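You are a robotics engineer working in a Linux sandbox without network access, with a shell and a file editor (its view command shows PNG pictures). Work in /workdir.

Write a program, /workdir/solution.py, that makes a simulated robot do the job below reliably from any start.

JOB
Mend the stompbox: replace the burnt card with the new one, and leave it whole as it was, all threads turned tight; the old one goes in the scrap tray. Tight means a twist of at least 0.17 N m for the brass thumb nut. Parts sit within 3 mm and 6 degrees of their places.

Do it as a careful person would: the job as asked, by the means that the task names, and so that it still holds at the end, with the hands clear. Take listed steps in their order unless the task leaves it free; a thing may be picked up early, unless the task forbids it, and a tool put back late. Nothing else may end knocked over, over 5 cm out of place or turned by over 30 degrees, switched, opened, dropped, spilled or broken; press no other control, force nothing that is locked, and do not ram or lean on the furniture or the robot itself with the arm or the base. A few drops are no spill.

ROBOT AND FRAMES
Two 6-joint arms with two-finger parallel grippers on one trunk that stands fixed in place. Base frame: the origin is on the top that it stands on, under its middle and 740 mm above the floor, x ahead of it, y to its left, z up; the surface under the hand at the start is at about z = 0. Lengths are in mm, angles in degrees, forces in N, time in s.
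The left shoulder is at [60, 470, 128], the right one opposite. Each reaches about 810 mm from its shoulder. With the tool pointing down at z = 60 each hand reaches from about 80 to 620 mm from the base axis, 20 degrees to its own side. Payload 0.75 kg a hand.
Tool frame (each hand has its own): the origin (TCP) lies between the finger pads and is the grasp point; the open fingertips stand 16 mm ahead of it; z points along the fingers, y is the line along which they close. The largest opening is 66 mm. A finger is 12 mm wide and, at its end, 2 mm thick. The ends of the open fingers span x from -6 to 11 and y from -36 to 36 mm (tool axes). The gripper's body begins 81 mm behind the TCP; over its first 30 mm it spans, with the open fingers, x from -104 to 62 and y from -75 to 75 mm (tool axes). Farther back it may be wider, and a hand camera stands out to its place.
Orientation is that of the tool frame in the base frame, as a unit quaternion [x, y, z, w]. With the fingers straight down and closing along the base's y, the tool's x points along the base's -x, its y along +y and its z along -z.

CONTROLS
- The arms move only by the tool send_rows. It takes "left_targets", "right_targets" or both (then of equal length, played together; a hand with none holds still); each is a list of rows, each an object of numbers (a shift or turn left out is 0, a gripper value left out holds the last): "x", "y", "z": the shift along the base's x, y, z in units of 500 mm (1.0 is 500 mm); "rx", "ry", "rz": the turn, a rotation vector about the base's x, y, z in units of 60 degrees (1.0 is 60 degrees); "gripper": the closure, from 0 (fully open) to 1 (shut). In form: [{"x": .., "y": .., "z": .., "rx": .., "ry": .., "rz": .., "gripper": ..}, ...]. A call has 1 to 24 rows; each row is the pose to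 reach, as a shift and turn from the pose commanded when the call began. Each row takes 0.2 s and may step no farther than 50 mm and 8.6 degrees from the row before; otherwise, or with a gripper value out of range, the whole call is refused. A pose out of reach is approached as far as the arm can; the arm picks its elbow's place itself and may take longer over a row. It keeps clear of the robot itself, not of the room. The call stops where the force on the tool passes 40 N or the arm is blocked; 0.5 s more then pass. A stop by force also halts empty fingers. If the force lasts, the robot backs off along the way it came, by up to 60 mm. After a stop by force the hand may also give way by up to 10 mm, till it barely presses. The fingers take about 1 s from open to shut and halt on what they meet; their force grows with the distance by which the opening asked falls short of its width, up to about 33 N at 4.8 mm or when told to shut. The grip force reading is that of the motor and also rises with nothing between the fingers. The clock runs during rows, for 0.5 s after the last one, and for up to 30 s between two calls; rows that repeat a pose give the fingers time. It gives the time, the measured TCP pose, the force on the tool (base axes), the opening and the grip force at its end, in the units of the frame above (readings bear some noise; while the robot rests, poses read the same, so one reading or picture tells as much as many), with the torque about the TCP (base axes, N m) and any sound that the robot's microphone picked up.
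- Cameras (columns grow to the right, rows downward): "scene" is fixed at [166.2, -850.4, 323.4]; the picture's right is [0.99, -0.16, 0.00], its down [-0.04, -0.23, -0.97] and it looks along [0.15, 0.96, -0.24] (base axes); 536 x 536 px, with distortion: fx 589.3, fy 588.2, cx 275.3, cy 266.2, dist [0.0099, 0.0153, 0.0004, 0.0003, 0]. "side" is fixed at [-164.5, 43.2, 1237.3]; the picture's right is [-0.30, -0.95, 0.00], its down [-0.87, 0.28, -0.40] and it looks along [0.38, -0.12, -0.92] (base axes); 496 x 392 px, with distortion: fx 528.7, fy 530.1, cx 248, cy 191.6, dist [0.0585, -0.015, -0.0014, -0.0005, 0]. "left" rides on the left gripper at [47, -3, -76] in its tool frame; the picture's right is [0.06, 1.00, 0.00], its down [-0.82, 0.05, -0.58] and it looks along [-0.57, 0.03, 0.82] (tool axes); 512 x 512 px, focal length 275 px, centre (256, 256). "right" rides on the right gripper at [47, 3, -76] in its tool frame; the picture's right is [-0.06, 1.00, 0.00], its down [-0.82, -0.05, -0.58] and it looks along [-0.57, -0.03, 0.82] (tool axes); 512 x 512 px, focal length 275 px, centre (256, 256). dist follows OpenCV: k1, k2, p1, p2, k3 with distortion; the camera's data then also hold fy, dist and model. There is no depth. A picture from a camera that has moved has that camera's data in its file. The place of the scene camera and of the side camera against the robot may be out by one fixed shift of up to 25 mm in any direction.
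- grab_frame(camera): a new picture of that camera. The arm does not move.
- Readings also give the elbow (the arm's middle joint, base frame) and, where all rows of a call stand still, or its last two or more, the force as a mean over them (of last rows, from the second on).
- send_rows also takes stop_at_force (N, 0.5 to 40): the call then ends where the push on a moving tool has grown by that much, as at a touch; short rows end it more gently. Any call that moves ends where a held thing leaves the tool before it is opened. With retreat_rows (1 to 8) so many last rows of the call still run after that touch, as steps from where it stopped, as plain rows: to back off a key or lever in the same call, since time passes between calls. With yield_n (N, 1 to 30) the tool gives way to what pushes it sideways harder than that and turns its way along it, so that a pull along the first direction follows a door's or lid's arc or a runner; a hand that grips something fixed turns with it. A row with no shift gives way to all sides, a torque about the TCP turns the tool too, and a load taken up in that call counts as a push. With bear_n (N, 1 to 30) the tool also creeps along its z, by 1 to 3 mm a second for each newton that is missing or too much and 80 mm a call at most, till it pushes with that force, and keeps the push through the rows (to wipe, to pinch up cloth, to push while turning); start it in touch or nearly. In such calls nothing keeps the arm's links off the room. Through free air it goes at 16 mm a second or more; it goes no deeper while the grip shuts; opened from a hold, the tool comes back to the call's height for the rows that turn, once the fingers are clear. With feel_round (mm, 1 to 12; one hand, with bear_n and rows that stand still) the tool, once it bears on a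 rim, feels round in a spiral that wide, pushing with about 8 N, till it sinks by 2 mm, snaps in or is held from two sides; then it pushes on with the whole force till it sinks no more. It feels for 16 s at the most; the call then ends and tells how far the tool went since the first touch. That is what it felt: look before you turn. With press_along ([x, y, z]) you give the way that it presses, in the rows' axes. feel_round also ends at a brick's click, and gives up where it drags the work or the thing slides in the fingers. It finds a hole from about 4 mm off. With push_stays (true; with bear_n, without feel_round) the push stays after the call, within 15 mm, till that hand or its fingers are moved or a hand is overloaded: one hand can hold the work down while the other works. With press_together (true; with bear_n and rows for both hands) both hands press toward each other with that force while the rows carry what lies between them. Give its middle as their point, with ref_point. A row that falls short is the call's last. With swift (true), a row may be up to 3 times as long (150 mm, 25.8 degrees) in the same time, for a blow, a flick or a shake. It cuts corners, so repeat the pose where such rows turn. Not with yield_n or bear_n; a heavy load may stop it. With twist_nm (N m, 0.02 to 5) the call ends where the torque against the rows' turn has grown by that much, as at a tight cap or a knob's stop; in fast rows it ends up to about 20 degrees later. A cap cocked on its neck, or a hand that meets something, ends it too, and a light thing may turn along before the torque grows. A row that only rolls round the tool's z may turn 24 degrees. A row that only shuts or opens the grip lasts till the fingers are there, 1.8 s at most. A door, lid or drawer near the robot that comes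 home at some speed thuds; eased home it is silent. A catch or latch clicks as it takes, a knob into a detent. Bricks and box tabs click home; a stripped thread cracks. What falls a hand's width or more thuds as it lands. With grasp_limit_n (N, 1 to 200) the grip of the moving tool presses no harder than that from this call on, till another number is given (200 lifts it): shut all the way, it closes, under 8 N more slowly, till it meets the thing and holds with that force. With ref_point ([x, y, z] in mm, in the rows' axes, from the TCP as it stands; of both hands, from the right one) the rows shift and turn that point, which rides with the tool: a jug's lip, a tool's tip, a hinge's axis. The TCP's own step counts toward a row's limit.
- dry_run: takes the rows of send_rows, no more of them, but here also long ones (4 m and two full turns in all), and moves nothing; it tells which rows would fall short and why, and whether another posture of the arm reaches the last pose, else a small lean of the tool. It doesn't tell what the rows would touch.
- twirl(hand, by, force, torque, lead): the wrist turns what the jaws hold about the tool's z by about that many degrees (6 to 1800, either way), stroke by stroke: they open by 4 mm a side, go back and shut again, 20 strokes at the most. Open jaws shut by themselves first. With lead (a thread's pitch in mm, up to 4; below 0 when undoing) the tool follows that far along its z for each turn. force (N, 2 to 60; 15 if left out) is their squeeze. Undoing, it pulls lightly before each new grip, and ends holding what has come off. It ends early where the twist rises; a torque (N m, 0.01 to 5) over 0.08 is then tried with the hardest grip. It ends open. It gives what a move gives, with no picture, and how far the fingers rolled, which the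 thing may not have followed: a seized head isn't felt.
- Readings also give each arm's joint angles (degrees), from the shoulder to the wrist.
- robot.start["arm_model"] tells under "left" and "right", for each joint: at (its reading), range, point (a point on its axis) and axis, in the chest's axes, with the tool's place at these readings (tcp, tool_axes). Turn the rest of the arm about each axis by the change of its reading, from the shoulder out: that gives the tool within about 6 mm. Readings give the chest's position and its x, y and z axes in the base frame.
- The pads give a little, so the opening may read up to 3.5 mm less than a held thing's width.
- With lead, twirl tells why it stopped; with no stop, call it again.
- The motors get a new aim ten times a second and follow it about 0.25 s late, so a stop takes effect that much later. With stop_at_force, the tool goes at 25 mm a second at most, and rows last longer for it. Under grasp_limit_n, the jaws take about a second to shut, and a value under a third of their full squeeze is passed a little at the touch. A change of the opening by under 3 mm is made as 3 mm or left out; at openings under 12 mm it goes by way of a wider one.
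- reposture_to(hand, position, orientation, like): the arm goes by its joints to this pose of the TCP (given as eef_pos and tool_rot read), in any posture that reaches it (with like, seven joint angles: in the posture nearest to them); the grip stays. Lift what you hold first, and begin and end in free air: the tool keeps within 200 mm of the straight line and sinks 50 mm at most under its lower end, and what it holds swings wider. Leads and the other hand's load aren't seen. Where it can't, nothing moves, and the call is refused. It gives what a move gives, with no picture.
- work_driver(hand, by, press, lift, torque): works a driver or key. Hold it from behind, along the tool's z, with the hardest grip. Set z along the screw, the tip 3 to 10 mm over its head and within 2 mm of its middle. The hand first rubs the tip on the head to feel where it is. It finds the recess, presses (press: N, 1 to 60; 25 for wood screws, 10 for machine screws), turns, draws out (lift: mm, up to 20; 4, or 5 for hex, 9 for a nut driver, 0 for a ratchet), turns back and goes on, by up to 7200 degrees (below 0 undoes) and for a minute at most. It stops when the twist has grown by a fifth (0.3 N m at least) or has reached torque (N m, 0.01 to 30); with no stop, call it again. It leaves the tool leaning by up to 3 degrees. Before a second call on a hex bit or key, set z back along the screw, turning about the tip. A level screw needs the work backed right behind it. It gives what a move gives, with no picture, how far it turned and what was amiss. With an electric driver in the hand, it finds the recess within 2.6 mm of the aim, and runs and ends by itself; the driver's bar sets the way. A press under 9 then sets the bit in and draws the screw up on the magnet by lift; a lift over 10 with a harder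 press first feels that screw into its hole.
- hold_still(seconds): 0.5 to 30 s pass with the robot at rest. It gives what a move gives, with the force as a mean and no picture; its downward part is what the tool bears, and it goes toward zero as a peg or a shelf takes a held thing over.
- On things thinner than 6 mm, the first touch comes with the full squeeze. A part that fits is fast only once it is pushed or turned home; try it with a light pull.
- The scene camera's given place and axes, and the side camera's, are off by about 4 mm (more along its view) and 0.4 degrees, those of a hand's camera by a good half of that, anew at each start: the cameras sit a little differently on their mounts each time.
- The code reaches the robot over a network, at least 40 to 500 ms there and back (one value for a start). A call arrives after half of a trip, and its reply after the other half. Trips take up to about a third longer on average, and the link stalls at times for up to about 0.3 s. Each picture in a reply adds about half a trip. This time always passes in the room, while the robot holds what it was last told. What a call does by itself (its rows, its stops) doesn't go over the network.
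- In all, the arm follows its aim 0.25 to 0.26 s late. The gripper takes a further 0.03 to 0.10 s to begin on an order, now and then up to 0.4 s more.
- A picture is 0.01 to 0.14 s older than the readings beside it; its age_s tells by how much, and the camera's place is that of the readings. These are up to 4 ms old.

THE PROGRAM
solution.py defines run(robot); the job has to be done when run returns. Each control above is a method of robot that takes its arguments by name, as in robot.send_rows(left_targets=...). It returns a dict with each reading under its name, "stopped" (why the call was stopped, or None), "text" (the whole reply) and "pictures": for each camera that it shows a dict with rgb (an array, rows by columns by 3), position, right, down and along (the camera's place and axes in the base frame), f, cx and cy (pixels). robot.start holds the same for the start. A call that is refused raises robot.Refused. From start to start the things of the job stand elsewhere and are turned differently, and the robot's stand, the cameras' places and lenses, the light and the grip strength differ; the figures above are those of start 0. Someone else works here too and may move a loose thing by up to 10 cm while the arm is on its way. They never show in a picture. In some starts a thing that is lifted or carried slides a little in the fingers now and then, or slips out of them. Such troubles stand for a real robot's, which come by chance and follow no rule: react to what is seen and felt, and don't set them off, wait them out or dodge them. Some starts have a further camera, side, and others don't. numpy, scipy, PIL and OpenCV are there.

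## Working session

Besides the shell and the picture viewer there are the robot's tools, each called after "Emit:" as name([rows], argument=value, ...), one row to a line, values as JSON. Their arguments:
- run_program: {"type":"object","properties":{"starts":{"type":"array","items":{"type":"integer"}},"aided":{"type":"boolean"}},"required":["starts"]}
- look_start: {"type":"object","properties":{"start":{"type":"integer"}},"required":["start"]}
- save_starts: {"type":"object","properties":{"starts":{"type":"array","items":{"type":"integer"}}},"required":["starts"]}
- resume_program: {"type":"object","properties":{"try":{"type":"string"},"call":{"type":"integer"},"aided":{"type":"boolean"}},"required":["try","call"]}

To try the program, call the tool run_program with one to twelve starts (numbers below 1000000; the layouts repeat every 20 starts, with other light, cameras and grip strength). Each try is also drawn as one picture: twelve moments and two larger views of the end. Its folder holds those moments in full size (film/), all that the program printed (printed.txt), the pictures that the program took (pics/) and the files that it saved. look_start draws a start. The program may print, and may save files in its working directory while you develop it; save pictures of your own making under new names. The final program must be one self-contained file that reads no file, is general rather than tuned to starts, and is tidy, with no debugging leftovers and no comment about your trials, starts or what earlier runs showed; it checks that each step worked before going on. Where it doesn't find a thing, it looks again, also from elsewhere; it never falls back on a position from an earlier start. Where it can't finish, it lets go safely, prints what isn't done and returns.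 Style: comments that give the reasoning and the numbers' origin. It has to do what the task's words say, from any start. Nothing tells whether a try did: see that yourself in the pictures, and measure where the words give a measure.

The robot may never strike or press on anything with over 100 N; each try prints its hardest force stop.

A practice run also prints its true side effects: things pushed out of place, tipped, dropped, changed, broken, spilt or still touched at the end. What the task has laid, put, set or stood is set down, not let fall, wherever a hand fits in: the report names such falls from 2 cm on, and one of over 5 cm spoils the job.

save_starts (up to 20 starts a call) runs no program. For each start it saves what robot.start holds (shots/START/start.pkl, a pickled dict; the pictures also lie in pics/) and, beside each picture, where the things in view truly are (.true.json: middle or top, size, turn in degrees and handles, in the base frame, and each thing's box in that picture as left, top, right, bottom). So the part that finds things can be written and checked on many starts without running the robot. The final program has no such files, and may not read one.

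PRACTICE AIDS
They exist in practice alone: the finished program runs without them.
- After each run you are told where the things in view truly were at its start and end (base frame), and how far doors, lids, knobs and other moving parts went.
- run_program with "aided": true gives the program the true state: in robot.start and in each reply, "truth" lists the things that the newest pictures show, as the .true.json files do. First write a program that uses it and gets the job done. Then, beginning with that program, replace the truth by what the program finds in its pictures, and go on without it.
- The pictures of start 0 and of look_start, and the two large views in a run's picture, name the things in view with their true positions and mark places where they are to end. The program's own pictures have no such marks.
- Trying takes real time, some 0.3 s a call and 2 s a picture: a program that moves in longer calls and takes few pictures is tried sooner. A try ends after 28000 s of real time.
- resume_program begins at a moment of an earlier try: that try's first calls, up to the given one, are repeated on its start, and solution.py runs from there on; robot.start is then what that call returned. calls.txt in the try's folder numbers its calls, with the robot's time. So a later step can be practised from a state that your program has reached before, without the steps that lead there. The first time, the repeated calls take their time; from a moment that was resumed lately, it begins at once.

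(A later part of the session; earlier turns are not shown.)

Emit:
run_program(starts=[236,237,238,239,240,241,242,243,246,252,261,266], aided=true)

```text
start 236: the program ran to its end; ended at 1062 s after 607 calls; force stops 0; side effects: none; picture: runs/063_start236/film.png
truly, at the start (base frame, mm): stompbox middle [186.0, 14.0, 29.0], turned -52.0 degrees; stompbox cover middle [211.0, 35.0, 28.0], turned -52.0 degrees; new card middle [294.0, 211.0, 22.0], turned -88.0 degrees; brass thumb nut middle [177.0, 79.0, 55.0], turned -52.0 degrees; brass thumb nut middle [246.0, -9.0, 55.0], turned -52.0 degrees; scrap tray top [307.0, -187.0, 4.0], turned -70.0 degrees; scrap tray middle [307.0, -187.0, 13.0], turned -70.0 degrees; spares board middle [282.0, 210.0, 8.0], turned -88.0 degrees; stompbox leaflet middle [573.0, 17.0, 133.0], turned -78.0 degrees; red synth plug middle [270.0, 455.0, 7.0], turned -90.0 degrees; red synth plug middle [270.0, 480.0, 7.0], turned -90.0 degrees; red synth lead middle [386.0, 468.0, 2.0]; blue synth plug middle [270.0, -456.0, 7.0], turned -90.0 degrees; yellow synth plug middle [270.0, 502.0, 7.0], turned -90.0 degrees; blue synth lead middle [386.0, -468.0, 2.0]; blue synth plug middle [270.0, -481.0, 7.0], turned -90.0 degrees
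truly, at the end (base frame, mm): stompbox middle [190.0, 15.0, 29.0], turned -50.0 degrees; stompbox cover middle [215.0, 35.0, 28.0], turned -51.0 degrees; new card middle [215.0, 36.0, 22.0], turned -50.0 degrees; brass thumb nut middle [179.0, 79.0, 55.0], turned 149.0 degrees; brass thumb nut middle [251.0, -7.0, 55.0], turned 155.0 degrees; burnt card middle [308.0, -186.0, 17.0], turned -71.0 degrees; scrap tray top [307.0, -187.0, 4.0], turned -70.0 degrees; spares board middle [282.0, 210.0, 8.0], turned -88.0 degrees; blue synth plug middle [270.0, -456.0, 7.0], turned -90.0 degrees; blue synth plug middle [270.0, -481.0, 7.0], turned -90.0 degrees; scrap tray middle [307.0, -187.0, 13.0], turned -70.0 degrees; green synth plug middle [270.0, -502.0, 7.0], turned -90.0 degrees; green synth plug middle [270.0, -527.0, 7.0], turned -90.0 degrees; white synth plug middle [270.0, -548.0, 7.0], turned -90.0 degrees; red synth lead middle [386.0, 468.0, 2.0]; blue synth lead middle [386.0, -468.0, 2.0]
The stompbox is mended.

start 237: the program ran to its end; ended at 1004 s after 577 calls; force stops 0; side effects: none; picture: runs/063_start237/film.png
truly, at the start (base frame, mm): stompbox middle [184.0, 3.0, 29.0], turned -38.0 degrees; stompbox cover middle [204.0, 29.0, 28.0], turned -38.0 degrees; new card middle [297.0, 223.0, 22.0], turned -97.0 degrees; brass thumb nut middle [160.0, 64.0, 55.0], turned -38.0 degrees; brass thumb nut middle [248.0, -6.0, 55.0], turned -38.0 degrees; scrap tray top [294.0, -209.0, 4.0], turned -93.0 degrees; scrap tray middle [294.0, -209.0, 13.0], turned -93.0 degrees; stompbox leaflet middle [561.0, -31.0, 133.0], turned -105.0 degrees; spares board middle [286.0, 224.0, 8.0], turned -97.0 degrees; red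 synth plug middle [270.0, 455.0, 7.0], turned -90.0 degrees; red synth lead middle [386.0, 468.0, 2.0]; red synth plug middle [270.0, 480.0, 7.0], turned -90.0 degrees; blue synth lead middle [386.0, -468.0, 2.0]; yellow synth plug middle [270.0, 502.0, 7.0], turned -90.0 degrees
truly, at the end (base frame, mm): stompbox middle [177.0, -12.0, 29.0], turned -38.0 degrees; stompbox cover middle [198.0, 13.0, 28.0], turned -39.0 degrees; new card middle [198.0, 14.0, 22.0], turned -38.0 degrees; brass thumb nut middle [153.0, 48.0, 55.0], turned 155.0 degrees; brass thumb nut middle [242.0, -20.0, 55.0], turned 178.0 degrees; burnt card middle [292.0, -210.0, 17.0], turned -91.0 degrees; scrap tray top [294.0, -209.0, 4.0], turned -93.0 degrees; spares board middle [285.0, 224.0, 8.0], turned -97.0 degrees; red synth plug middle [270.0, 455.0, 7.0], turned -90.0 degrees; scrap tray middle [294.0, -209.0, 13.0], turned -93.0 degrees; blue synth plug middle [270.0, -456.0, 7.0], turned -90.0 degrees; red synth plug middle [270.0, 480.0, 7.0], turned -90.0 degrees; blue synth plug middle [270.0, -481.0, 7.0], turned -90.0 degrees; yellow synth plug middle [270.0, 502.0, 7.0], turned -90.0 degrees; green synth plug middle [270.0, -502.0, 7.0], turned -90.0 degrees; yellow synth plug middle [270.0, 526.0, 7.0], turned -90.0 degrees
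The stompbox is mended.

start 238: the program ran to its end; ended at 1170 s after 558 calls; force stops 0; side effects: none; picture: runs/063_start238/film.png
truly, at the start (base frame, mm): stompbox middle [223.0, -3.0, 29.0], turned -142.0 degrees; stompbox cover middle [243.0, -29.0, 28.0], turned -142.0 degrees; new card middle [306.0, 227.0, 22.0], turned -80.0 degrees; brass thumb nut middle [287.0, 5.0, 55.0], turned -142.0 degrees; brass thumb nut middle [199.0, -63.0, 55.0], turned -142.0 degrees; scrap tray top [313.0, -223.0, 4.0], turned -66.0 degrees; scrap tray middle [313.0, -223.0, 13.0], turned -66.0 degrees; spares board middle [294.0, 225.0, 8.0], turned -80.0 degrees; stompbox leaflet middle [566.0, 28.0, 133.0], turned -89.0 degrees; red synth plug middle [270.0, 455.0, 7.0], turned -90.0 degrees; blue synth lead middle [386.0, -468.0, 2.0]; red synth lead middle [386.0, 468.0, 2.0]; red synth plug middle [270.0, 480.0, 7.0], turned -90.0 degrees
truly, at the end (base frame, mm): stompbox middle [227.0, 5.0, 29.0], turned -142.0 degrees; stompbox cover middle [249.0, -20.0, 28.0], turned -142.0 degrees; new card middle [248.0, -21.0, 22.0], turned -142.0 degrees; brass thumb nut middle [292.0, 14.0, 55.0], turned 61.0 degrees; brass thumb nut middle [204.0, -55.0, 55.0], turned 63.0 degrees; burnt card middle [313.0, -224.0, 17.0], turned -68.0 degrees; scrap tray top [313.0, -223.0, 4.0], turned -66.0 degrees; spares board middle [294.0, 225.0, 8.0], turned -80.0 degrees; red synth plug middle [270.0, 455.0, 7.0], turned -90.0 degrees; scrap tray middle [313.0, -223.0, 13.0], turned -66.0 degrees; blue synth plug middle [270.0, -456.0, 7.0], turned -90.0 degrees; red synth plug middle [270.0, 480.0, 7.0], turned -90.0 degrees; blue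 synth plug middle [270.0, -481.0, 7.0], turned -90.0 degrees; yellow synth plug middle [270.0, 502.0, 7.0], turned -90.0 degrees; green synth plug middle [270.0, -502.0, 7.0], turned -90.0 degrees; yellow synth plug middle [270.0, 526.0, 7.0], turned -90.0 degrees
Setback: the stompbox has been moved.
Setback: the thumb nut was lost from sight.
The stompbox is mended.

start 239: the program ran to its end; ended at 1132 s after 646 calls; force stops 0; side effects: none; picture: runs/063_start239/film.png
truly, at the start (base frame, mm): stompbox middle [270.0, -26.0, 29.0], turned -105.0 degrees; stompbox cover middle [302.0, -35.0, 28.0], turned -105.0 degrees; new card middle [312.0, 208.0, 22.0], turned -118.0 degrees; brass thumb nut middle [316.0, 19.0, 55.0], turned -105.0 degrees; brass thumb nut middle [287.0, -89.0, 55.0], turned -105.0 degrees; scrap tray top [285.0, -206.0, 4.0], turned -92.0 degrees; scrap tray middle [285.0, -206.0, 13.0], turned -92.0 degrees; spares board middle [302.0, 214.0, 8.0], turned -118.0 degrees; stompbox leaflet middle [565.0, -8.0, 133.0], turned -89.0 degrees; blue synth plug middle [270.0, -456.0, 7.0], turned -90.0 degrees; blue synth lead middle [386.0, -468.0, 2.0]; blue synth plug middle [270.0, -481.0, 7.0], turned -90.0 degrees; green synth plug middle [270.0, -502.0, 7.0], turned -90.0 degrees; green synth lead middle [386.0, -514.0, 2.0]; green synth plug middle [270.0, -527.0, 7.0], turned -90.0 degrees; white synth plug middle [270.0, -548.0, 7.0], turned -90.0 degrees
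truly, at the end (base frame, mm): stompbox middle [268.0, -25.0, 29.0], turned -106.0 degrees; stompbox cover middle [300.0, -33.0, 28.0], turned -105.0 degrees; new card middle [299.0, -34.0, 22.0], turned -105.0 degrees; brass thumb nut middle [314.0, 20.0, 55.0], turned 94.0 degrees; brass thumb nut middle [284.0, -88.0, 55.0], turned 92.0 degrees; burnt card middle [287.0, -204.0, 17.0], turned -92.0 degrees; scrap tray top [285.0, -206.0, 4.0], turned -92.0 degrees; blue synth plug middle [270.0, -456.0, 7.0], turned -90.0 degrees; scrap tray middle [285.0, -206.0, 13.0], turned -92.0 degrees; spares board middle [302.0, 214.0, 8.0], turned -118.0 degrees; blue synth plug middle [270.0, -481.0, 7.0], turned -90.0 degrees; green synth plug middle [270.0, -502.0, 7.0], turned -90.0 degrees; yellow synth plug middle [270.0, 502.0, 7.0], turned -90.0 degrees; green synth plug middle [270.0, -527.0, 7.0], turned -90.0 degrees; yellow synth plug middle [270.0, 526.0, 7.0], turned -90.0 degrees; white synth plug middle [270.0, -548.0, 7.0], turned -90.0 degrees
The stompbox is mended.

start 240: the program ran to its end; ended at 1005 s after 425 calls; force stops 1, the hardest at 41 N; side effects: pd cover on the floor; picture: runs/063_start240/film.png
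truly, at the start (base frame, mm): stompbox middle [238.0, -70.0, 29.0], turned -42.0 degrees; stompbox cover middle [260.0, -45.0, 28.0], turned -42.0 degrees; new card middle [344.0, 157.0, 22.0], turned -94.0 degrees; brass thumb nut middle [219.0, -8.0, 55.0], turned -42.0 degrees; brass thumb nut middle [302.0, -83.0, 55.0], turned -42.0 degrees; scrap tray top [361.0, -273.0, 4.0], turned -73.0 degrees; scrap tray middle [361.0, -273.0, 13.0], turned -73.0 degrees; spares board middle [332.0, 158.0, 8.0], turned -94.0 degrees; stompbox leaflet middle [633.0, -27.0, 133.0], turned -85.0 degrees; blue synth plug middle [320.0, -506.0, 7.0], turned -90.0 degrees; blue synth lead middle [436.0, -518.0, 2.0]; blue synth plug middle [320.0, -531.0, 7.0], turned -90.0 degrees; green synth plug middle [320.0, -552.0, 7.0], turned -90.0 degrees; red synth plug middle [320.0, 405.0, 7.0], turned -90.0 degrees; green synth lead middle [436.0, -564.0, 2.0]; green synth plug middle [320.0, -577.0, 7.0], turned -90.0 degrees
truly, at the end (base frame, mm): stompbox middle [238.0, -71.0, 29.0], turned -42.0 degrees; stompbox cover middle [-271.0, -202.0, -721.0], turned -117.0 degrees; new card middle [344.0, 157.0, 22.0], turned -94.0 degrees; brass thumb nut middle [181.0, 66.0, 9.0], turned -166.0 degrees; brass thumb nut middle [352.0, -4.0, 9.0], turned -168.0 degrees; burnt card middle [260.0, -46.0, 22.0], turned -42.0 degrees; scrap tray top [361.0, -273.0, 4.0], turned -73.0 degrees; red synth plug middle [320.0, 405.0, 7.0], turned -90.0 degrees; red synth plug middle [320.0, 430.0, 7.0], turned -90.0 degrees; scrap tray middle [361.0, -273.0, 13.0], turned -73.0 degrees; yellow synth plug middle [320.0, 452.0, 7.0], turned -90.0 degrees; yellow synth plug middle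 [320.0, 476.0, 7.0], turned -90.0 degrees; purple synth plug middle [320.0, 498.0, 7.0], turned -90.0 degrees; spares board middle [332.0, 158.0, 8.0], turned -94.0 degrees; blue synth plug middle [320.0, -506.0, 7.0], turned -90.0 degrees; blue synth plug middle [320.0, -531.0, 7.0], turned -90.0 degrees
Setback: the cover slipped out of the fingers.
Setback: the right hand met something on its way.
Setback: the right hand met something on its way.
Setback: the cover isn't between the fingers.
Setback: the cover isn't between the fingers.
Setback: the cover isn't between the fingers.
Setback: the right hand met something on its way.
Setback: the cover isn't where it was seen.
Setback: the cover isn't between the fingers.
Setback: the cover doesn't stand where it was set down.
Not done: take off the cover; put the burnt card in the tray; plug in the new card; put the cover back; tighten the first nut; tighten the second nut; see that the burnt card is still in the tray.

start 241: the program ran to its end; ended at 1297 s after 622 calls; force stops 0; side effects: none; picture: runs/063_start241/film.png
truly, at the start (base frame, mm): stompbox middle [396.0, 21.0, 29.0], turned -98.0 degrees; stompbox cover middle [428.0, 16.0, 28.0], turned -98.0 degrees; new card middle [353.0, 229.0, 22.0], turned -91.0 degrees; brass thumb nut middle [436.0, 72.0, 55.0], turned -98.0 degrees; brass thumb nut middle [421.0, -39.0, 55.0], turned -98.0 degrees; scrap tray top [348.0, -203.0, 4.0], turned -80.0 degrees; spares board middle [341.0, 229.0, 8.0], turned -91.0 degrees; scrap tray middle [348.0, -203.0, 13.0], turned -80.0 degrees; stompbox leaflet middle [616.0, 0.0, 133.0], turned -80.0 degrees; red synth lead middle [436.0, 468.0, 2.0]; yellow synth lead middle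 [436.0, 514.0, 2.0]; purple synth lead middle [436.0, 560.0, 2.0]; blue synth plug middle [320.0, -456.0, 7.0], turned -90.0 degrees
truly, at the end (base frame, mm): stompbox middle [398.0, 24.0, 29.0], turned -96.0 degrees; stompbox cover middle [431.0, 19.0, 28.0], turned -97.0 degrees; new card middle [430.0, 20.0, 22.0], turned -97.0 degrees; brass thumb nut middle [437.0, 76.0, 55.0], turned 117.0 degrees; brass thumb nut middle [424.0, -36.0, 55.0], turned 48.0 degrees; burnt card middle [354.0, -200.0, 17.0], turned -79.0 degrees; scrap tray top [348.0, -203.0, 4.0], turned -80.0 degrees; spares board middle [341.0, 229.0, 8.0], turned -91.0 degrees; blue synth plug middle [320.0, -456.0, 7.0], turned -90.0 degrees; blue synth plug middle [320.0, -481.0, 7.0], turned -90.0 degrees; scrap tray middle [348.0, -203.0, 13.0], turned -80.0 degrees; green synth plug middle [320.0, -502.0, 7.0], turned -90.0 degrees; green synth plug middle [320.0, -527.0, 7.0], turned -90.0 degrees; white synth plug middle [320.0, -548.0, 7.0], turned -90.0 degrees; red synth lead middle [436.0, 468.0, 2.0]; white synth plug middle [320.0, -573.0, 7.0], turned -90.0 degrees
Setback: the thumb nut slipped out of the fingers.
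The stompbox is mended.

start 242: the program ran to its end; ended at 1032 s after 537 calls; force stops 0; side effects: none; picture: runs/063_start242/film.png
truly, at the start (base frame, mm): stompbox middle [190.0, -7.0, 29.0], turned -94.0 degrees; stompbox cover middle [223.0, -9.0, 28.0], turned -94.0 degrees; new card middle [308.0, 237.0, 22.0], turned -54.0 degrees; brass thumb nut middle [227.0, 47.0, 55.0], turned -94.0 degrees; brass thumb nut middle [219.0, -65.0, 55.0], turned -94.0 degrees; scrap tray top [313.0, -199.0, 4.0], turned -74.0 degrees; spares board middle [298.0, 230.0, 8.0], turned -54.0 degrees; scrap tray middle [313.0, -199.0, 13.0], turned -74.0 degrees; stompbox leaflet middle [591.0, -22.0, 133.0], turned -87.0 degrees; red synth plug middle [270.0, 455.0, 7.0], turned -90.0 degrees; red synth lead middle [386.0, 468.0, 2.0]; red synth plug middle [270.0, 480.0, 7.0], turned -90.0 degrees; blue synth plug middle [270.0, -456.0, 7.0], turned -90.0 degrees; yellow synth plug middle [270.0, 502.0, 7.0], turned -90.0 degrees; blue synth lead middle [386.0, -468.0, 2.0]; blue synth plug middle [270.0, -481.0, 7.0], turned -90.0 degrees
truly, at the end (base frame, mm): stompbox middle [189.0, -5.0, 29.0], turned -95.0 degrees; stompbox cover middle [222.0, -8.0, 28.0], turned -95.0 degrees; new card middle [222.0, -7.0, 22.0], turned -95.0 degrees; brass thumb nut middle [227.0, 48.0, 55.0], turned 105.0 degrees; brass thumb nut middle [218.0, -63.0, 55.0], turned 118.0 degrees; burnt card middle [313.0, -198.0, 17.0], turned -72.0 degrees; scrap tray top [313.0, -198.0, 4.0], turned -74.0 degrees; spares board middle [298.0, 230.0, 8.0], turned -54.0 degrees; blue synth plug middle [270.0, -456.0, 7.0], turned -90.0 degrees; red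 synth plug middle [270.0, 455.0, 7.0], turned -90.0 degrees; blue synth plug middle [270.0, -481.0, 7.0], turned -90.0 degrees; red synth plug middle [270.0, 480.0, 7.0], turned -90.0 degrees; scrap tray middle [313.0, -198.0, 13.0], turned -74.0 degrees; green synth plug middle [270.0, -502.0, 7.0], turned -90.0 degrees; yellow synth plug middle [270.0, 502.0, 7.0], turned -90.0 degrees; green synth plug middle [270.0, -527.0, 7.0], turned -90.0 degrees
The stompbox is mended.

start 243: the program ran to its end; ended at 1117 s after 592 calls; force stops 0; side effects: none; picture: runs/063_start243/film.png
truly, at the start (base frame, mm): stompbox middle [282.0, 59.0, 29.0], turned -70.0 degrees; stompbox cover middle [313.0, 71.0, 28.0], turned -70.0 degrees; new card middle [246.0, 276.0, 22.0], turned -76.0 degrees; brass thumb nut middle [294.0, 123.0, 55.0], turned -70.0 degrees; brass thumb nut middle [332.0, 18.0, 55.0], turned -70.0 degrees; scrap tray top [261.0, -188.0, 4.0], turned -68.0 degrees; scrap tray middle [261.0, -188.0, 13.0], turned -68.0 degrees; stompbox leaflet middle [533.0, 42.0, 133.0], turned -93.0 degrees; spares board middle [235.0, 273.0, 8.0], turned -76.0 degrees; blue synth lead middle [336.0, -418.0, 2.0]; blue synth plug middle [220.0, -405.0, 7.0], turned -90.0 degrees; red synth plug middle [220.0, 506.0, 7.0], turned -90.0 degrees; red synth lead middle [336.0, 518.0, 2.0]; blue synth plug middle [220.0, -431.0, 7.0], turned -90.0 degrees; red synth plug middle [220.0, 530.0, 7.0], turned -90.0 degrees
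truly, at the end (base frame, mm): stompbox middle [273.0, 51.0, 29.0], turned -70.0 degrees; stompbox cover middle [304.0, 61.0, 28.0], turned -69.0 degrees; new card middle [304.0, 62.0, 22.0], turned -70.0 degrees; brass thumb nut middle [284.0, 115.0, 55.0], turned 175.0 degrees; brass thumb nut middle [323.0, 10.0, 55.0], turned 94.0 degrees; burnt card middle [249.0, -195.0, 17.0], turned -61.0 degrees; scrap tray top [261.0, -188.0, 4.0], turned -68.0 degrees; spares board middle [235.0, 273.0, 8.0], turned -76.0 degrees; blue synth plug middle [220.0, -405.0, 7.0], turned -90.0 degrees; blue synth plug middle [220.0, -431.0, 7.0], turned -90.0 degrees; green synth plug middle [220.0, -451.0, 7.0], turned -90.0 degrees; scrap tray middle [261.0, -188.0, 13.0], turned -68.0 degrees; green synth plug middle [220.0, -477.0, 7.0], turned -90.0 degrees; blue synth lead middle [336.0, -418.0, 2.0]; white synth plug middle [220.0, -497.0, 7.0], turned -90.0 degrees; red synth plug middle [220.0, 506.0, 7.0], turned -90.0 degrees
The stompbox is mended.

start 246: the program ran to its end; ended at 1113 s after 610 calls; force stops 0; side effects: none; picture: runs/063_start246/film.png
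truly, at the start (base frame, mm): stompbox middle [356.0, -21.0, 29.0], turned -66.0 degrees; stompbox cover middle [386.0, -8.0, 28.0], turned -66.0 degrees; new card middle [309.0, 230.0, 22.0], turned -79.0 degrees; brass thumb nut middle [363.0, 43.0, 55.0], turned -66.0 degrees; brass thumb nut middle [409.0, -59.0, 55.0], turned -66.0 degrees; scrap tray top [290.0, -231.0, 4.0], turned -121.0 degrees; spares board middle [297.0, 228.0, 8.0], turned -79.0 degrees; scrap tray middle [290.0, -231.0, 13.0], turned -121.0 degrees; stompbox leaflet middle [575.0, 3.0, 133.0], turned -92.0 degrees; blue synth plug middle [270.0, -456.0, 7.0], turned -90.0 degrees; blue synth lead middle [386.0, -468.0, 2.0]; blue synth plug middle [270.0, -481.0, 7.0], turned -90.0 degrees; green synth plug middle [270.0, -502.0, 7.0], turned -90.0 degrees; red synth lead middle [386.0, 468.0, 2.0]; green synth lead middle [386.0, -514.0, 2.0]; green synth plug middle [270.0, -527.0, 7.0], turned -90.0 degrees
truly, at the end (base frame, mm): stompbox middle [351.0, -32.0, 29.0], turned -68.0 degrees; stompbox cover middle [380.0, -20.0, 28.0], turned -68.0 degrees; new card middle [381.0, -19.0, 22.0], turned -68.0 degrees; brass thumb nut middle [360.0, 33.0, 55.0], turned 142.0 degrees; brass thumb nut middle [402.0, -71.0, 55.0], turned 134.0 degrees; burnt card middle [293.0, -233.0, 17.0], turned 59.0 degrees; scrap tray top [290.0, -231.0, 4.0], turned -121.0 degrees; scrap tray middle [290.0, -231.0, 13.0], turned -121.0 degrees; spares board middle [297.0, 228.0, 8.0], turned -79.0 degrees; blue synth plug middle [270.0, -456.0, 7.0], turned -90.0 degrees; blue synth plug middle [270.0, -481.0, 7.0], turned -90.0 degrees; green synth plug middle [270.0, -502.0, 7.0], turned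 -90.0 degrees; green synth plug middle [270.0, -527.0, 7.0], turned -90.0 degrees; white synth plug middle [270.0, -548.0, 7.0], turned -90.0 degrees; blue synth lead middle [386.0, -468.0, 2.0]; red synth lead middle [386.0, 468.0, 2.0]
Setback: the cover was lost from sight.
The stompbox is mended.

start 252: the program ran to its end; ended at 1254 s after 631 calls; force stops 0; side effects: none; picture: runs/063_start252/film.png
truly, at the start (base frame, mm): stompbox middle [391.0, -18.0, 29.0], turned -97.0 degrees; stompbox cover middle [423.0, -22.0, 28.0], turned -97.0 degrees; new card middle [362.0, 165.0, 22.0], turned -96.0 degrees; brass thumb nut middle [430.0, 34.0, 55.0], turned -97.0 degrees; brass thumb nut middle [417.0, -77.0, 55.0], turned -97.0 degrees; scrap tray top [361.0, -231.0, 4.0], turned -107.0 degrees; scrap tray middle [361.0, -231.0, 13.0], turned -107.0 degrees; spares board middle [350.0, 166.0, 8.0], turned -96.0 degrees; stompbox leaflet middle [614.0, -67.0, 133.0], turned -93.0 degrees; red synth plug middle [320.0, 405.0, 7.0], turned -90.0 degrees; blue synth lead middle [436.0, -518.0, 2.0]; red synth plug middle [320.0, 430.0, 7.0], turned -90.0 degrees; red synth lead middle [436.0, 418.0, 2.0]; yellow synth plug middle [320.0, 452.0, 7.0], turned -90.0 degrees; green synth lead middle [436.0, -564.0, 2.0]; yellow synth plug middle [320.0, 476.0, 7.0], turned -90.0 degrees
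truly, at the end (base frame, mm): stompbox middle [389.0, -17.0, 29.0], turned -98.0 degrees; stompbox cover middle [422.0, -21.0, 28.0], turned -98.0 degrees; new card middle [421.0, -22.0, 22.0], turned -99.0 degrees; brass thumb nut middle [429.0, 34.0, 55.0], turned 122.0 degrees; brass thumb nut middle [414.0, -77.0, 55.0], turned 110.0 degrees; burnt card middle [360.0, -228.0, 17.0], turned -105.0 degrees; scrap tray top [362.0, -231.0, 4.0], turned -107.0 degrees; red synth plug middle [320.0, 405.0, 7.0], turned -90.0 degrees; red synth plug middle [320.0, 430.0, 7.0], turned -90.0 degrees; yellow synth plug middle [320.0, 452.0, 7.0], turned -90.0 degrees; yellow synth plug middle [320.0, 476.0, 7.0], turned -90.0 degrees; scrap tray middle [362.0, -231.0, 13.0], turned -107.0 degrees; purple synth plug middle [320.0, 498.0, 7.0], turned -90.0 degrees; spares board middle [350.0, 166.0, 8.0], turned -96.0 degrees; purple synth plug middle [320.0, 522.0, 7.0], turned -90.0 degrees; red synth lead middle [436.0, 418.0, 2.0]
The stompbox is mended.

start 261: the program ran to its end; ended at 1077 s after 613 calls; force stops 0; side effects: none; picture: runs/063_start261/film.png
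truly, at the start (base frame, mm): stompbox middle [396.0, 21.0, 29.0], turned -98.0 degrees; stompbox cover middle [428.0, 16.0, 28.0], turned -98.0 degrees; new card middle [353.0, 229.0, 22.0], turned -91.0 degrees; brass thumb nut middle [436.0, 72.0, 55.0], turned -98.0 degrees; brass thumb nut middle [421.0, -39.0, 55.0], turned -98.0 degrees; scrap tray top [348.0, -203.0, 4.0], turned -80.0 degrees; scrap tray middle [348.0, -203.0, 13.0], turned -80.0 degrees; spares board middle [341.0, 229.0, 8.0], turned -91.0 degrees; stompbox leaflet middle [616.0, 0.0, 133.0], turned -80.0 degrees; red synth plug middle [320.0, 455.0, 7.0], turned -90.0 degrees; blue synth plug middle [320.0, -456.0, 7.0], turned -90.0 degrees; red synth lead middle [436.0, 468.0, 2.0]; blue synth plug middle [320.0, -481.0, 7.0], turned -90.0 degrees; blue synth lead middle [436.0, -468.0, 2.0]; green synth plug middle [320.0, -502.0, 7.0], turned -90.0 degrees; yellow synth lead middle [436.0, 514.0, 2.0]
truly, at the end (base frame, mm): stompbox middle [398.0, 24.0, 29.0], turned -96.0 degrees; stompbox cover middle [431.0, 20.0, 28.0], turned -97.0 degrees; new card middle [431.0, 20.0, 22.0], turned -97.0 degrees; brass thumb nut middle [437.0, 76.0, 55.0], turned 124.0 degrees; brass thumb nut middle [424.0, -35.0, 55.0], turned 90.0 degrees; burnt card middle [356.0, -202.0, 17.0], turned -79.0 degrees; scrap tray top [348.0, -203.0, 4.0], turned -80.0 degrees; spares board middle [341.0, 229.0, 8.0], turned -91.0 degrees; blue synth plug middle [320.0, -456.0, 7.0], turned -90.0 degrees; scrap tray middle [348.0, -203.0, 13.0], turned -80.0 degrees; blue synth plug middle [320.0, -481.0, 7.0], turned -90.0 degrees; green synth plug middle [320.0, -502.0, 7.0], turned -90.0 degrees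; green synth plug middle [320.0, -527.0, 7.0], turned -90.0 degrees; white synth plug middle [320.0, -548.0, 7.0], turned -90.0 degrees; white synth plug middle [320.0, -573.0, 7.0], turned -90.0 degrees; blue synth lead middle [436.0, -468.0, 2.0]
The stompbox is mended.

start 266: the program ran to its end; ended at 1064 s after 619 calls; force stops 0; side effects: none; picture: runs/063_start266/film.png
truly, at the start (base frame, mm): stompbox middle [356.0, -21.0, 29.0], turned -66.0 degrees; stompbox cover middle [386.0, -8.0, 28.0], turned -66.0 degrees; new card middle [309.0, 230.0, 22.0], turned -79.0 degrees; brass thumb nut middle [363.0, 43.0, 55.0], turned -66.0 degrees; brass thumb nut middle [409.0, -59.0, 55.0], turned -66.0 degrees; scrap tray top [290.0, -231.0, 4.0], turned -121.0 degrees; spares board middle [297.0, 228.0, 8.0], turned -79.0 degrees; scrap tray middle [290.0, -231.0, 13.0], turned -121.0 degrees; stompbox leaflet middle [575.0, 3.0, 133.0], turned -92.0 degrees; red synth plug middle [270.0, 455.0, 7.0], turned -90.0 degrees; red synth lead middle [386.0, 468.0, 2.0]; red synth plug middle [270.0, 480.0, 7.0], turned -90.0 degrees; blue synth plug middle [270.0, -456.0, 7.0], turned -90.0 degrees; blue synth lead middle [386.0, -468.0, 2.0]; yellow synth plug middle [270.0, 502.0, 7.0], turned -90.0 degrees; blue synth plug middle [270.0, -481.0, 7.0], turned -90.0 degrees
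truly, at the end (base frame, mm): stompbox middle [352.0, -31.0, 29.0], turned -65.0 degrees; stompbox cover middle [381.0, -17.0, 28.0], turned -65.0 degrees; new card middle [381.0, -17.0, 22.0], turned -65.0 degrees; brass thumb nut middle [358.0, 34.0, 55.0], turned 130.0 degrees; brass thumb nut middle [405.0, -67.0, 55.0], turned 148.0 degrees; burnt card middle [293.0, -233.0, 17.0], turned 58.0 degrees; scrap tray top [290.0, -231.0, 4.0], turned -121.0 degrees; scrap tray middle [290.0, -231.0, 13.0], turned -121.0 degrees; blue synth plug middle [270.0, -456.0, 7.0], turned -90.0 degrees; spares board middle [297.0, 228.0, 8.0], turned -79.0 degrees; red synth plug middle [270.0, 455.0, 7.0], turned -90.0 degrees; blue synth plug middle [270.0, -481.0, 7.0], turned -90.0 degrees; red synth plug middle [270.0, 480.0, 7.0], turned -90.0 degrees; green synth plug middle [270.0, -502.0, 7.0], turned -90.0 degrees; yellow synth plug middle [270.0, 502.0, 7.0], turned -90.0 degrees; green synth plug middle [270.0, -527.0, 7.0], turned -90.0 degrees
Setback: the cover slipped out of the fingers.
The stompbox is mended.
```

```bash
cd /workdir && tail -1 solution.py && diff -rq src bak/src_15; L=runs/063_start240/log.txt; n=$(grep -n "take off the second nut" $L | cut -d: -f1); tail -n +$n $L | grep -v "lower\|stroke\|wind\|tray score\|saw \|NOT FOUND\|align" | sed 's/np.float64//g; s/np.int64//g; s/array//g' | cut -c1-200 | head -90
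```

```text
REPLAY=()
Files src/x_exp.py and bak/src_15/x_exp.py differ
141 ===== take off the second nut t=288
141 free place cover [ 140. -160.] -41 worth 731 in box [ -11.66 -135.02]
141 grip right 0 cost 0
165 hold cover 51.4
167 carry [(0, 120), ((6), 120), ((6), 108), ((14), 108), ((14), 96), ((16), 96), ((16), 60)] 18
171 SHORT stopped in row 6 (right hand): the held thing left the tool; the commanded pose is now the measured one {}
172 settled  [ 163.5 -129.9  110.5] f [0.9, 0.1, -0.4] tq -0.03 w 0.0 16.1 q6 -63.9 lag 0.04  
173 SETBACK the cover slipped out of the fingers
175   #24 coarse cover 0.39 [ 119.16 -193.23   30.46] tilt 166
181   #27 close cover 0.30 [ 113.78 -184.76   26.57] tilt 174 ((0.9536082474226805), 185)
181   stray at [ 113.71 -186.04   40.68] tilt 178 room 74 reach 289
181   truth  [  93.94 -193.68  160.96] f [-0.1, -1.5, 1.0] tq 0.06 w 66.1 0.1 q6 85.2 lag 0.18  
181 any grip cost 278 52 tilt 50 against 130 squeeze 0
185   #28 follow 0.15 [-8.7  -7.67  0.79]
185    exact (([-6.08, -6.54, -8.9 , -0.83,  0.12,  1.31]), ((0.9003831417624522), 235))
190 SETBACK the right hand met something on its way
195   #29 coarse cover 0.44 [ 109.04 -187.71   34.19] tilt 100
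201   #32 close cover 0.34 [ 109.62 -185.25   28.01] tilt 173 ((0.9789473684210527), 186)
201   stray at [ 109.62 -184.86   40.68] tilt 178 room 75 reach 290
201   truth  [  82.64 -187.3   164.55] f [0.4, -0.7, -0.6] tq -0.04 w 66.1 0.2 q6 87.7 lag 0.09  
201 any grip cost 283 52 tilt 50 against 130 squeeze 0
205   #33 follow 0.26 [-9.6 -7.3  3.3]
205    exact (([-6.21, -6.72, -8.82, -0.65,  0.03,  1.38]), ((0.8984375), 230))
210 SETBACK the right hand met something on its way
215   #34 coarse cover 0.38 [ 106.69 -193.72   82.81] tilt 79
221   #37 close cover 0.44 [ 105.45 -181.17   21.86] tilt 176 ((0.9487179487179487), 148)
221   stray at [ 105.33 -180.8    37.09] tilt 176 room 75 reach 293
221   truth  [  82.2  -193.89  212.57] f [0.0, 2.6, 0.9] tq 0.06 w 66.1 0.0 q6 87.8 lag -0.08  
221 any grip cost 322 52 tilt 50 against 130 squeeze 0
225   #38 follow 0.27 [-9.37 -8.03  0.77]
225    exact False
240 hold cover 4.2
240 SETBACK the cover isn't between the fingers
245   #39 coarse cover 0.37 [  86.13 -178.79   49.9 ] tilt 104
251   #42 close cover 0.33 [  86.4  -170.01   27.97] tilt 178 ((0.9886363636363636), 174)
251   stray at [  82.89 -170.69   39.06] tilt 171 room 81 reach 300
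251   truth  [  60.82 -178.7   180.2 ] f [0.6, 1.6, 0.2] tq -0.04 w 65.8 0.1 q6 91.8 lag -0.01  
251 any grip cost 302 52 tilt 50 against 130 squeeze 9
255   #43 follow 0.25 [-8.78 -7.72  0.58]
255    exact (([-3.67, -9.24, -5.26, -6.83,  5.93,  0.92]), ((0.7228915662650602), 180))
264 hold cover 2.4
264 SETBACK the cover isn't between the fingers
269   #44 coarse cover 0.33 [  66.89 -191.47   74.54] tilt 90
275   #47 close cover 0.41 [  69.3  -182.57   26.78] tilt 170 ((0.975609756097561), 160)
275   stray at [  66.94 -183.7    39.56] tilt 172 room 101 reach 286
275   truth  [  42.53 -191.92  204.97] f [1.2, 1.0, 1.0] tq -0.06 w 65.8 0.1 q6 95.6 lag 0.15  
275 any grip cost 297 52 tilt 50 against 130 squeeze 8
280   #48 follow 0.26 [-9.7  -7.99  1.03]
280    exact (([-5.12, -6.1 , -6.93, -7.16,  7.74,  1.76]), ((0.8734693877551021), 214))
290 hold cover 2.4
290 SETBACK the cover isn't between the fingers
295   #49 coarse cover 0.38 [  51.   -198.17   39.05] tilt 164
301   #52 close cover 0.30 [  53.85 -192.81   30.51] tilt 179 ((0.9565217391304348), 176)
301   stray at [  52.1  -193.61   41.73] tilt 178 room 124 reach 277
301   truth  [  25.41 -198.84  169.53] f [-0.6, 1.0, 0.3] tq -0.02 w 65.8 0.2 q6 99.3 lag 0.11  
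301 any grip cost 273 52 tilt 51 against 130 squeeze 0
306   #53 follow 0.11 [-4.1  -2.41  2.09]
306    exact False
315 SETBACK the right hand met something on its way
321   #54 coarse cover 0.40 [  41.75 -187.87   32.92] tilt 168
327   #57 close cover 0.27 [  40.15 -183.83   28.58] tilt 179 ((1.0), 164)
327   stray at [  39.   -182.85   41.92] tilt 179 room 127 reach 288
327   truth  [  17.12 -189.03  162.66] f [0.0, 1.7, 1.2] tq -0.08 w 65.8 0.2 q6 100.8 lag 0.13  
327 any grip cost 268 52 tilt 51 against 130 squeeze 0
332   #58 follow -0.05 [-9.52 -4.01  8.19]
332    exact False
332 SETBACK the cover isn't where it was seen
337   #59 coarse cover 0.36 [  38.5  -188.55   39.26] tilt 159
343   #62 close cover 0.26 [  39.71 -183.44   28.97] tilt 178 ((0.9627659574468085), 181)
343   stray at [  38.24 -184.61   41.87] tilt 178 room 129 reach 286
343   truth  [  14.72 -188.28  169.26] f [-0.2, -0.3, -0.5] tq -0.04 w 65.8 0.1 q6 101.4 lag 0.11  
343 any grip cost 272 52 tilt 51 against 130 squeeze 0
348   #63 follow 0.24 [-9.68 -6.47  3.41]
348    exact False
359 SHORT stopped in row 5 (right hand): the force on the tool passed its limit at 41 N (the readings are from after the stop); the commanded pose is now the measured one {}
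360 settled  [  46.2 -180.4   32.6] f [2.6, -0.4, 1.8] tq 0.13 w 65.5 0.0 q6 -151.6 lag -0.41  
362 hold cover 2.4
362 SETBACK the cover isn't between the fingers
368   #64 coarse cover 0.36 [  15.2  -160.85   35.29] tilt 107
374   #67 close cover 0.33 [  17.04 -159.01   26.12] tilt 170 ((1.0), 183)
374   stray at [  15.55 -160.25   42.16] tilt 178 room 132 reach 313
374   truth  [ -10.31 -161.13  165.91] f [-0.2, -1.8, -1.4] tq 0.00 w 65.8 0.1 q6 104.5 lag 0.22  
374 any grip cost 284 52 tilt 50 against 130 squeeze 0
379   #68 follow 0.20 [-7.51 -6.15 -3.57]
379    exact (([ -3.61, -10.58, -10.06,  -1.6 ,  -0.38,   0.43]), ((0.8217391304347826), 189))
388 hold cover 51.8
390   #69 held cover 0.77 81 moved [-3.4  -0.02  2.08 -0.01  1.11  0.55] at [-53.98  -1.32  35.83] sd [0.32 1.45 2.67 0.39 2.13 1.21]
390 park tilt 128.19117718193274 50 left 78.19117927111799
390 free place cover [  60. -190.] 33 worth 825 in box [ -51.89 -211.03]
390 carry [(0, 54), ((2), 54), ((2), 66), ((6), 66), ((6), 78), ((9), 78), ((9), 90), ((11), 90), ((11), 102), ((14), 102), ((14), 114), ((17), 114), ((17), 126), ((20), 126), ((20), 138), ((23), 138)
```

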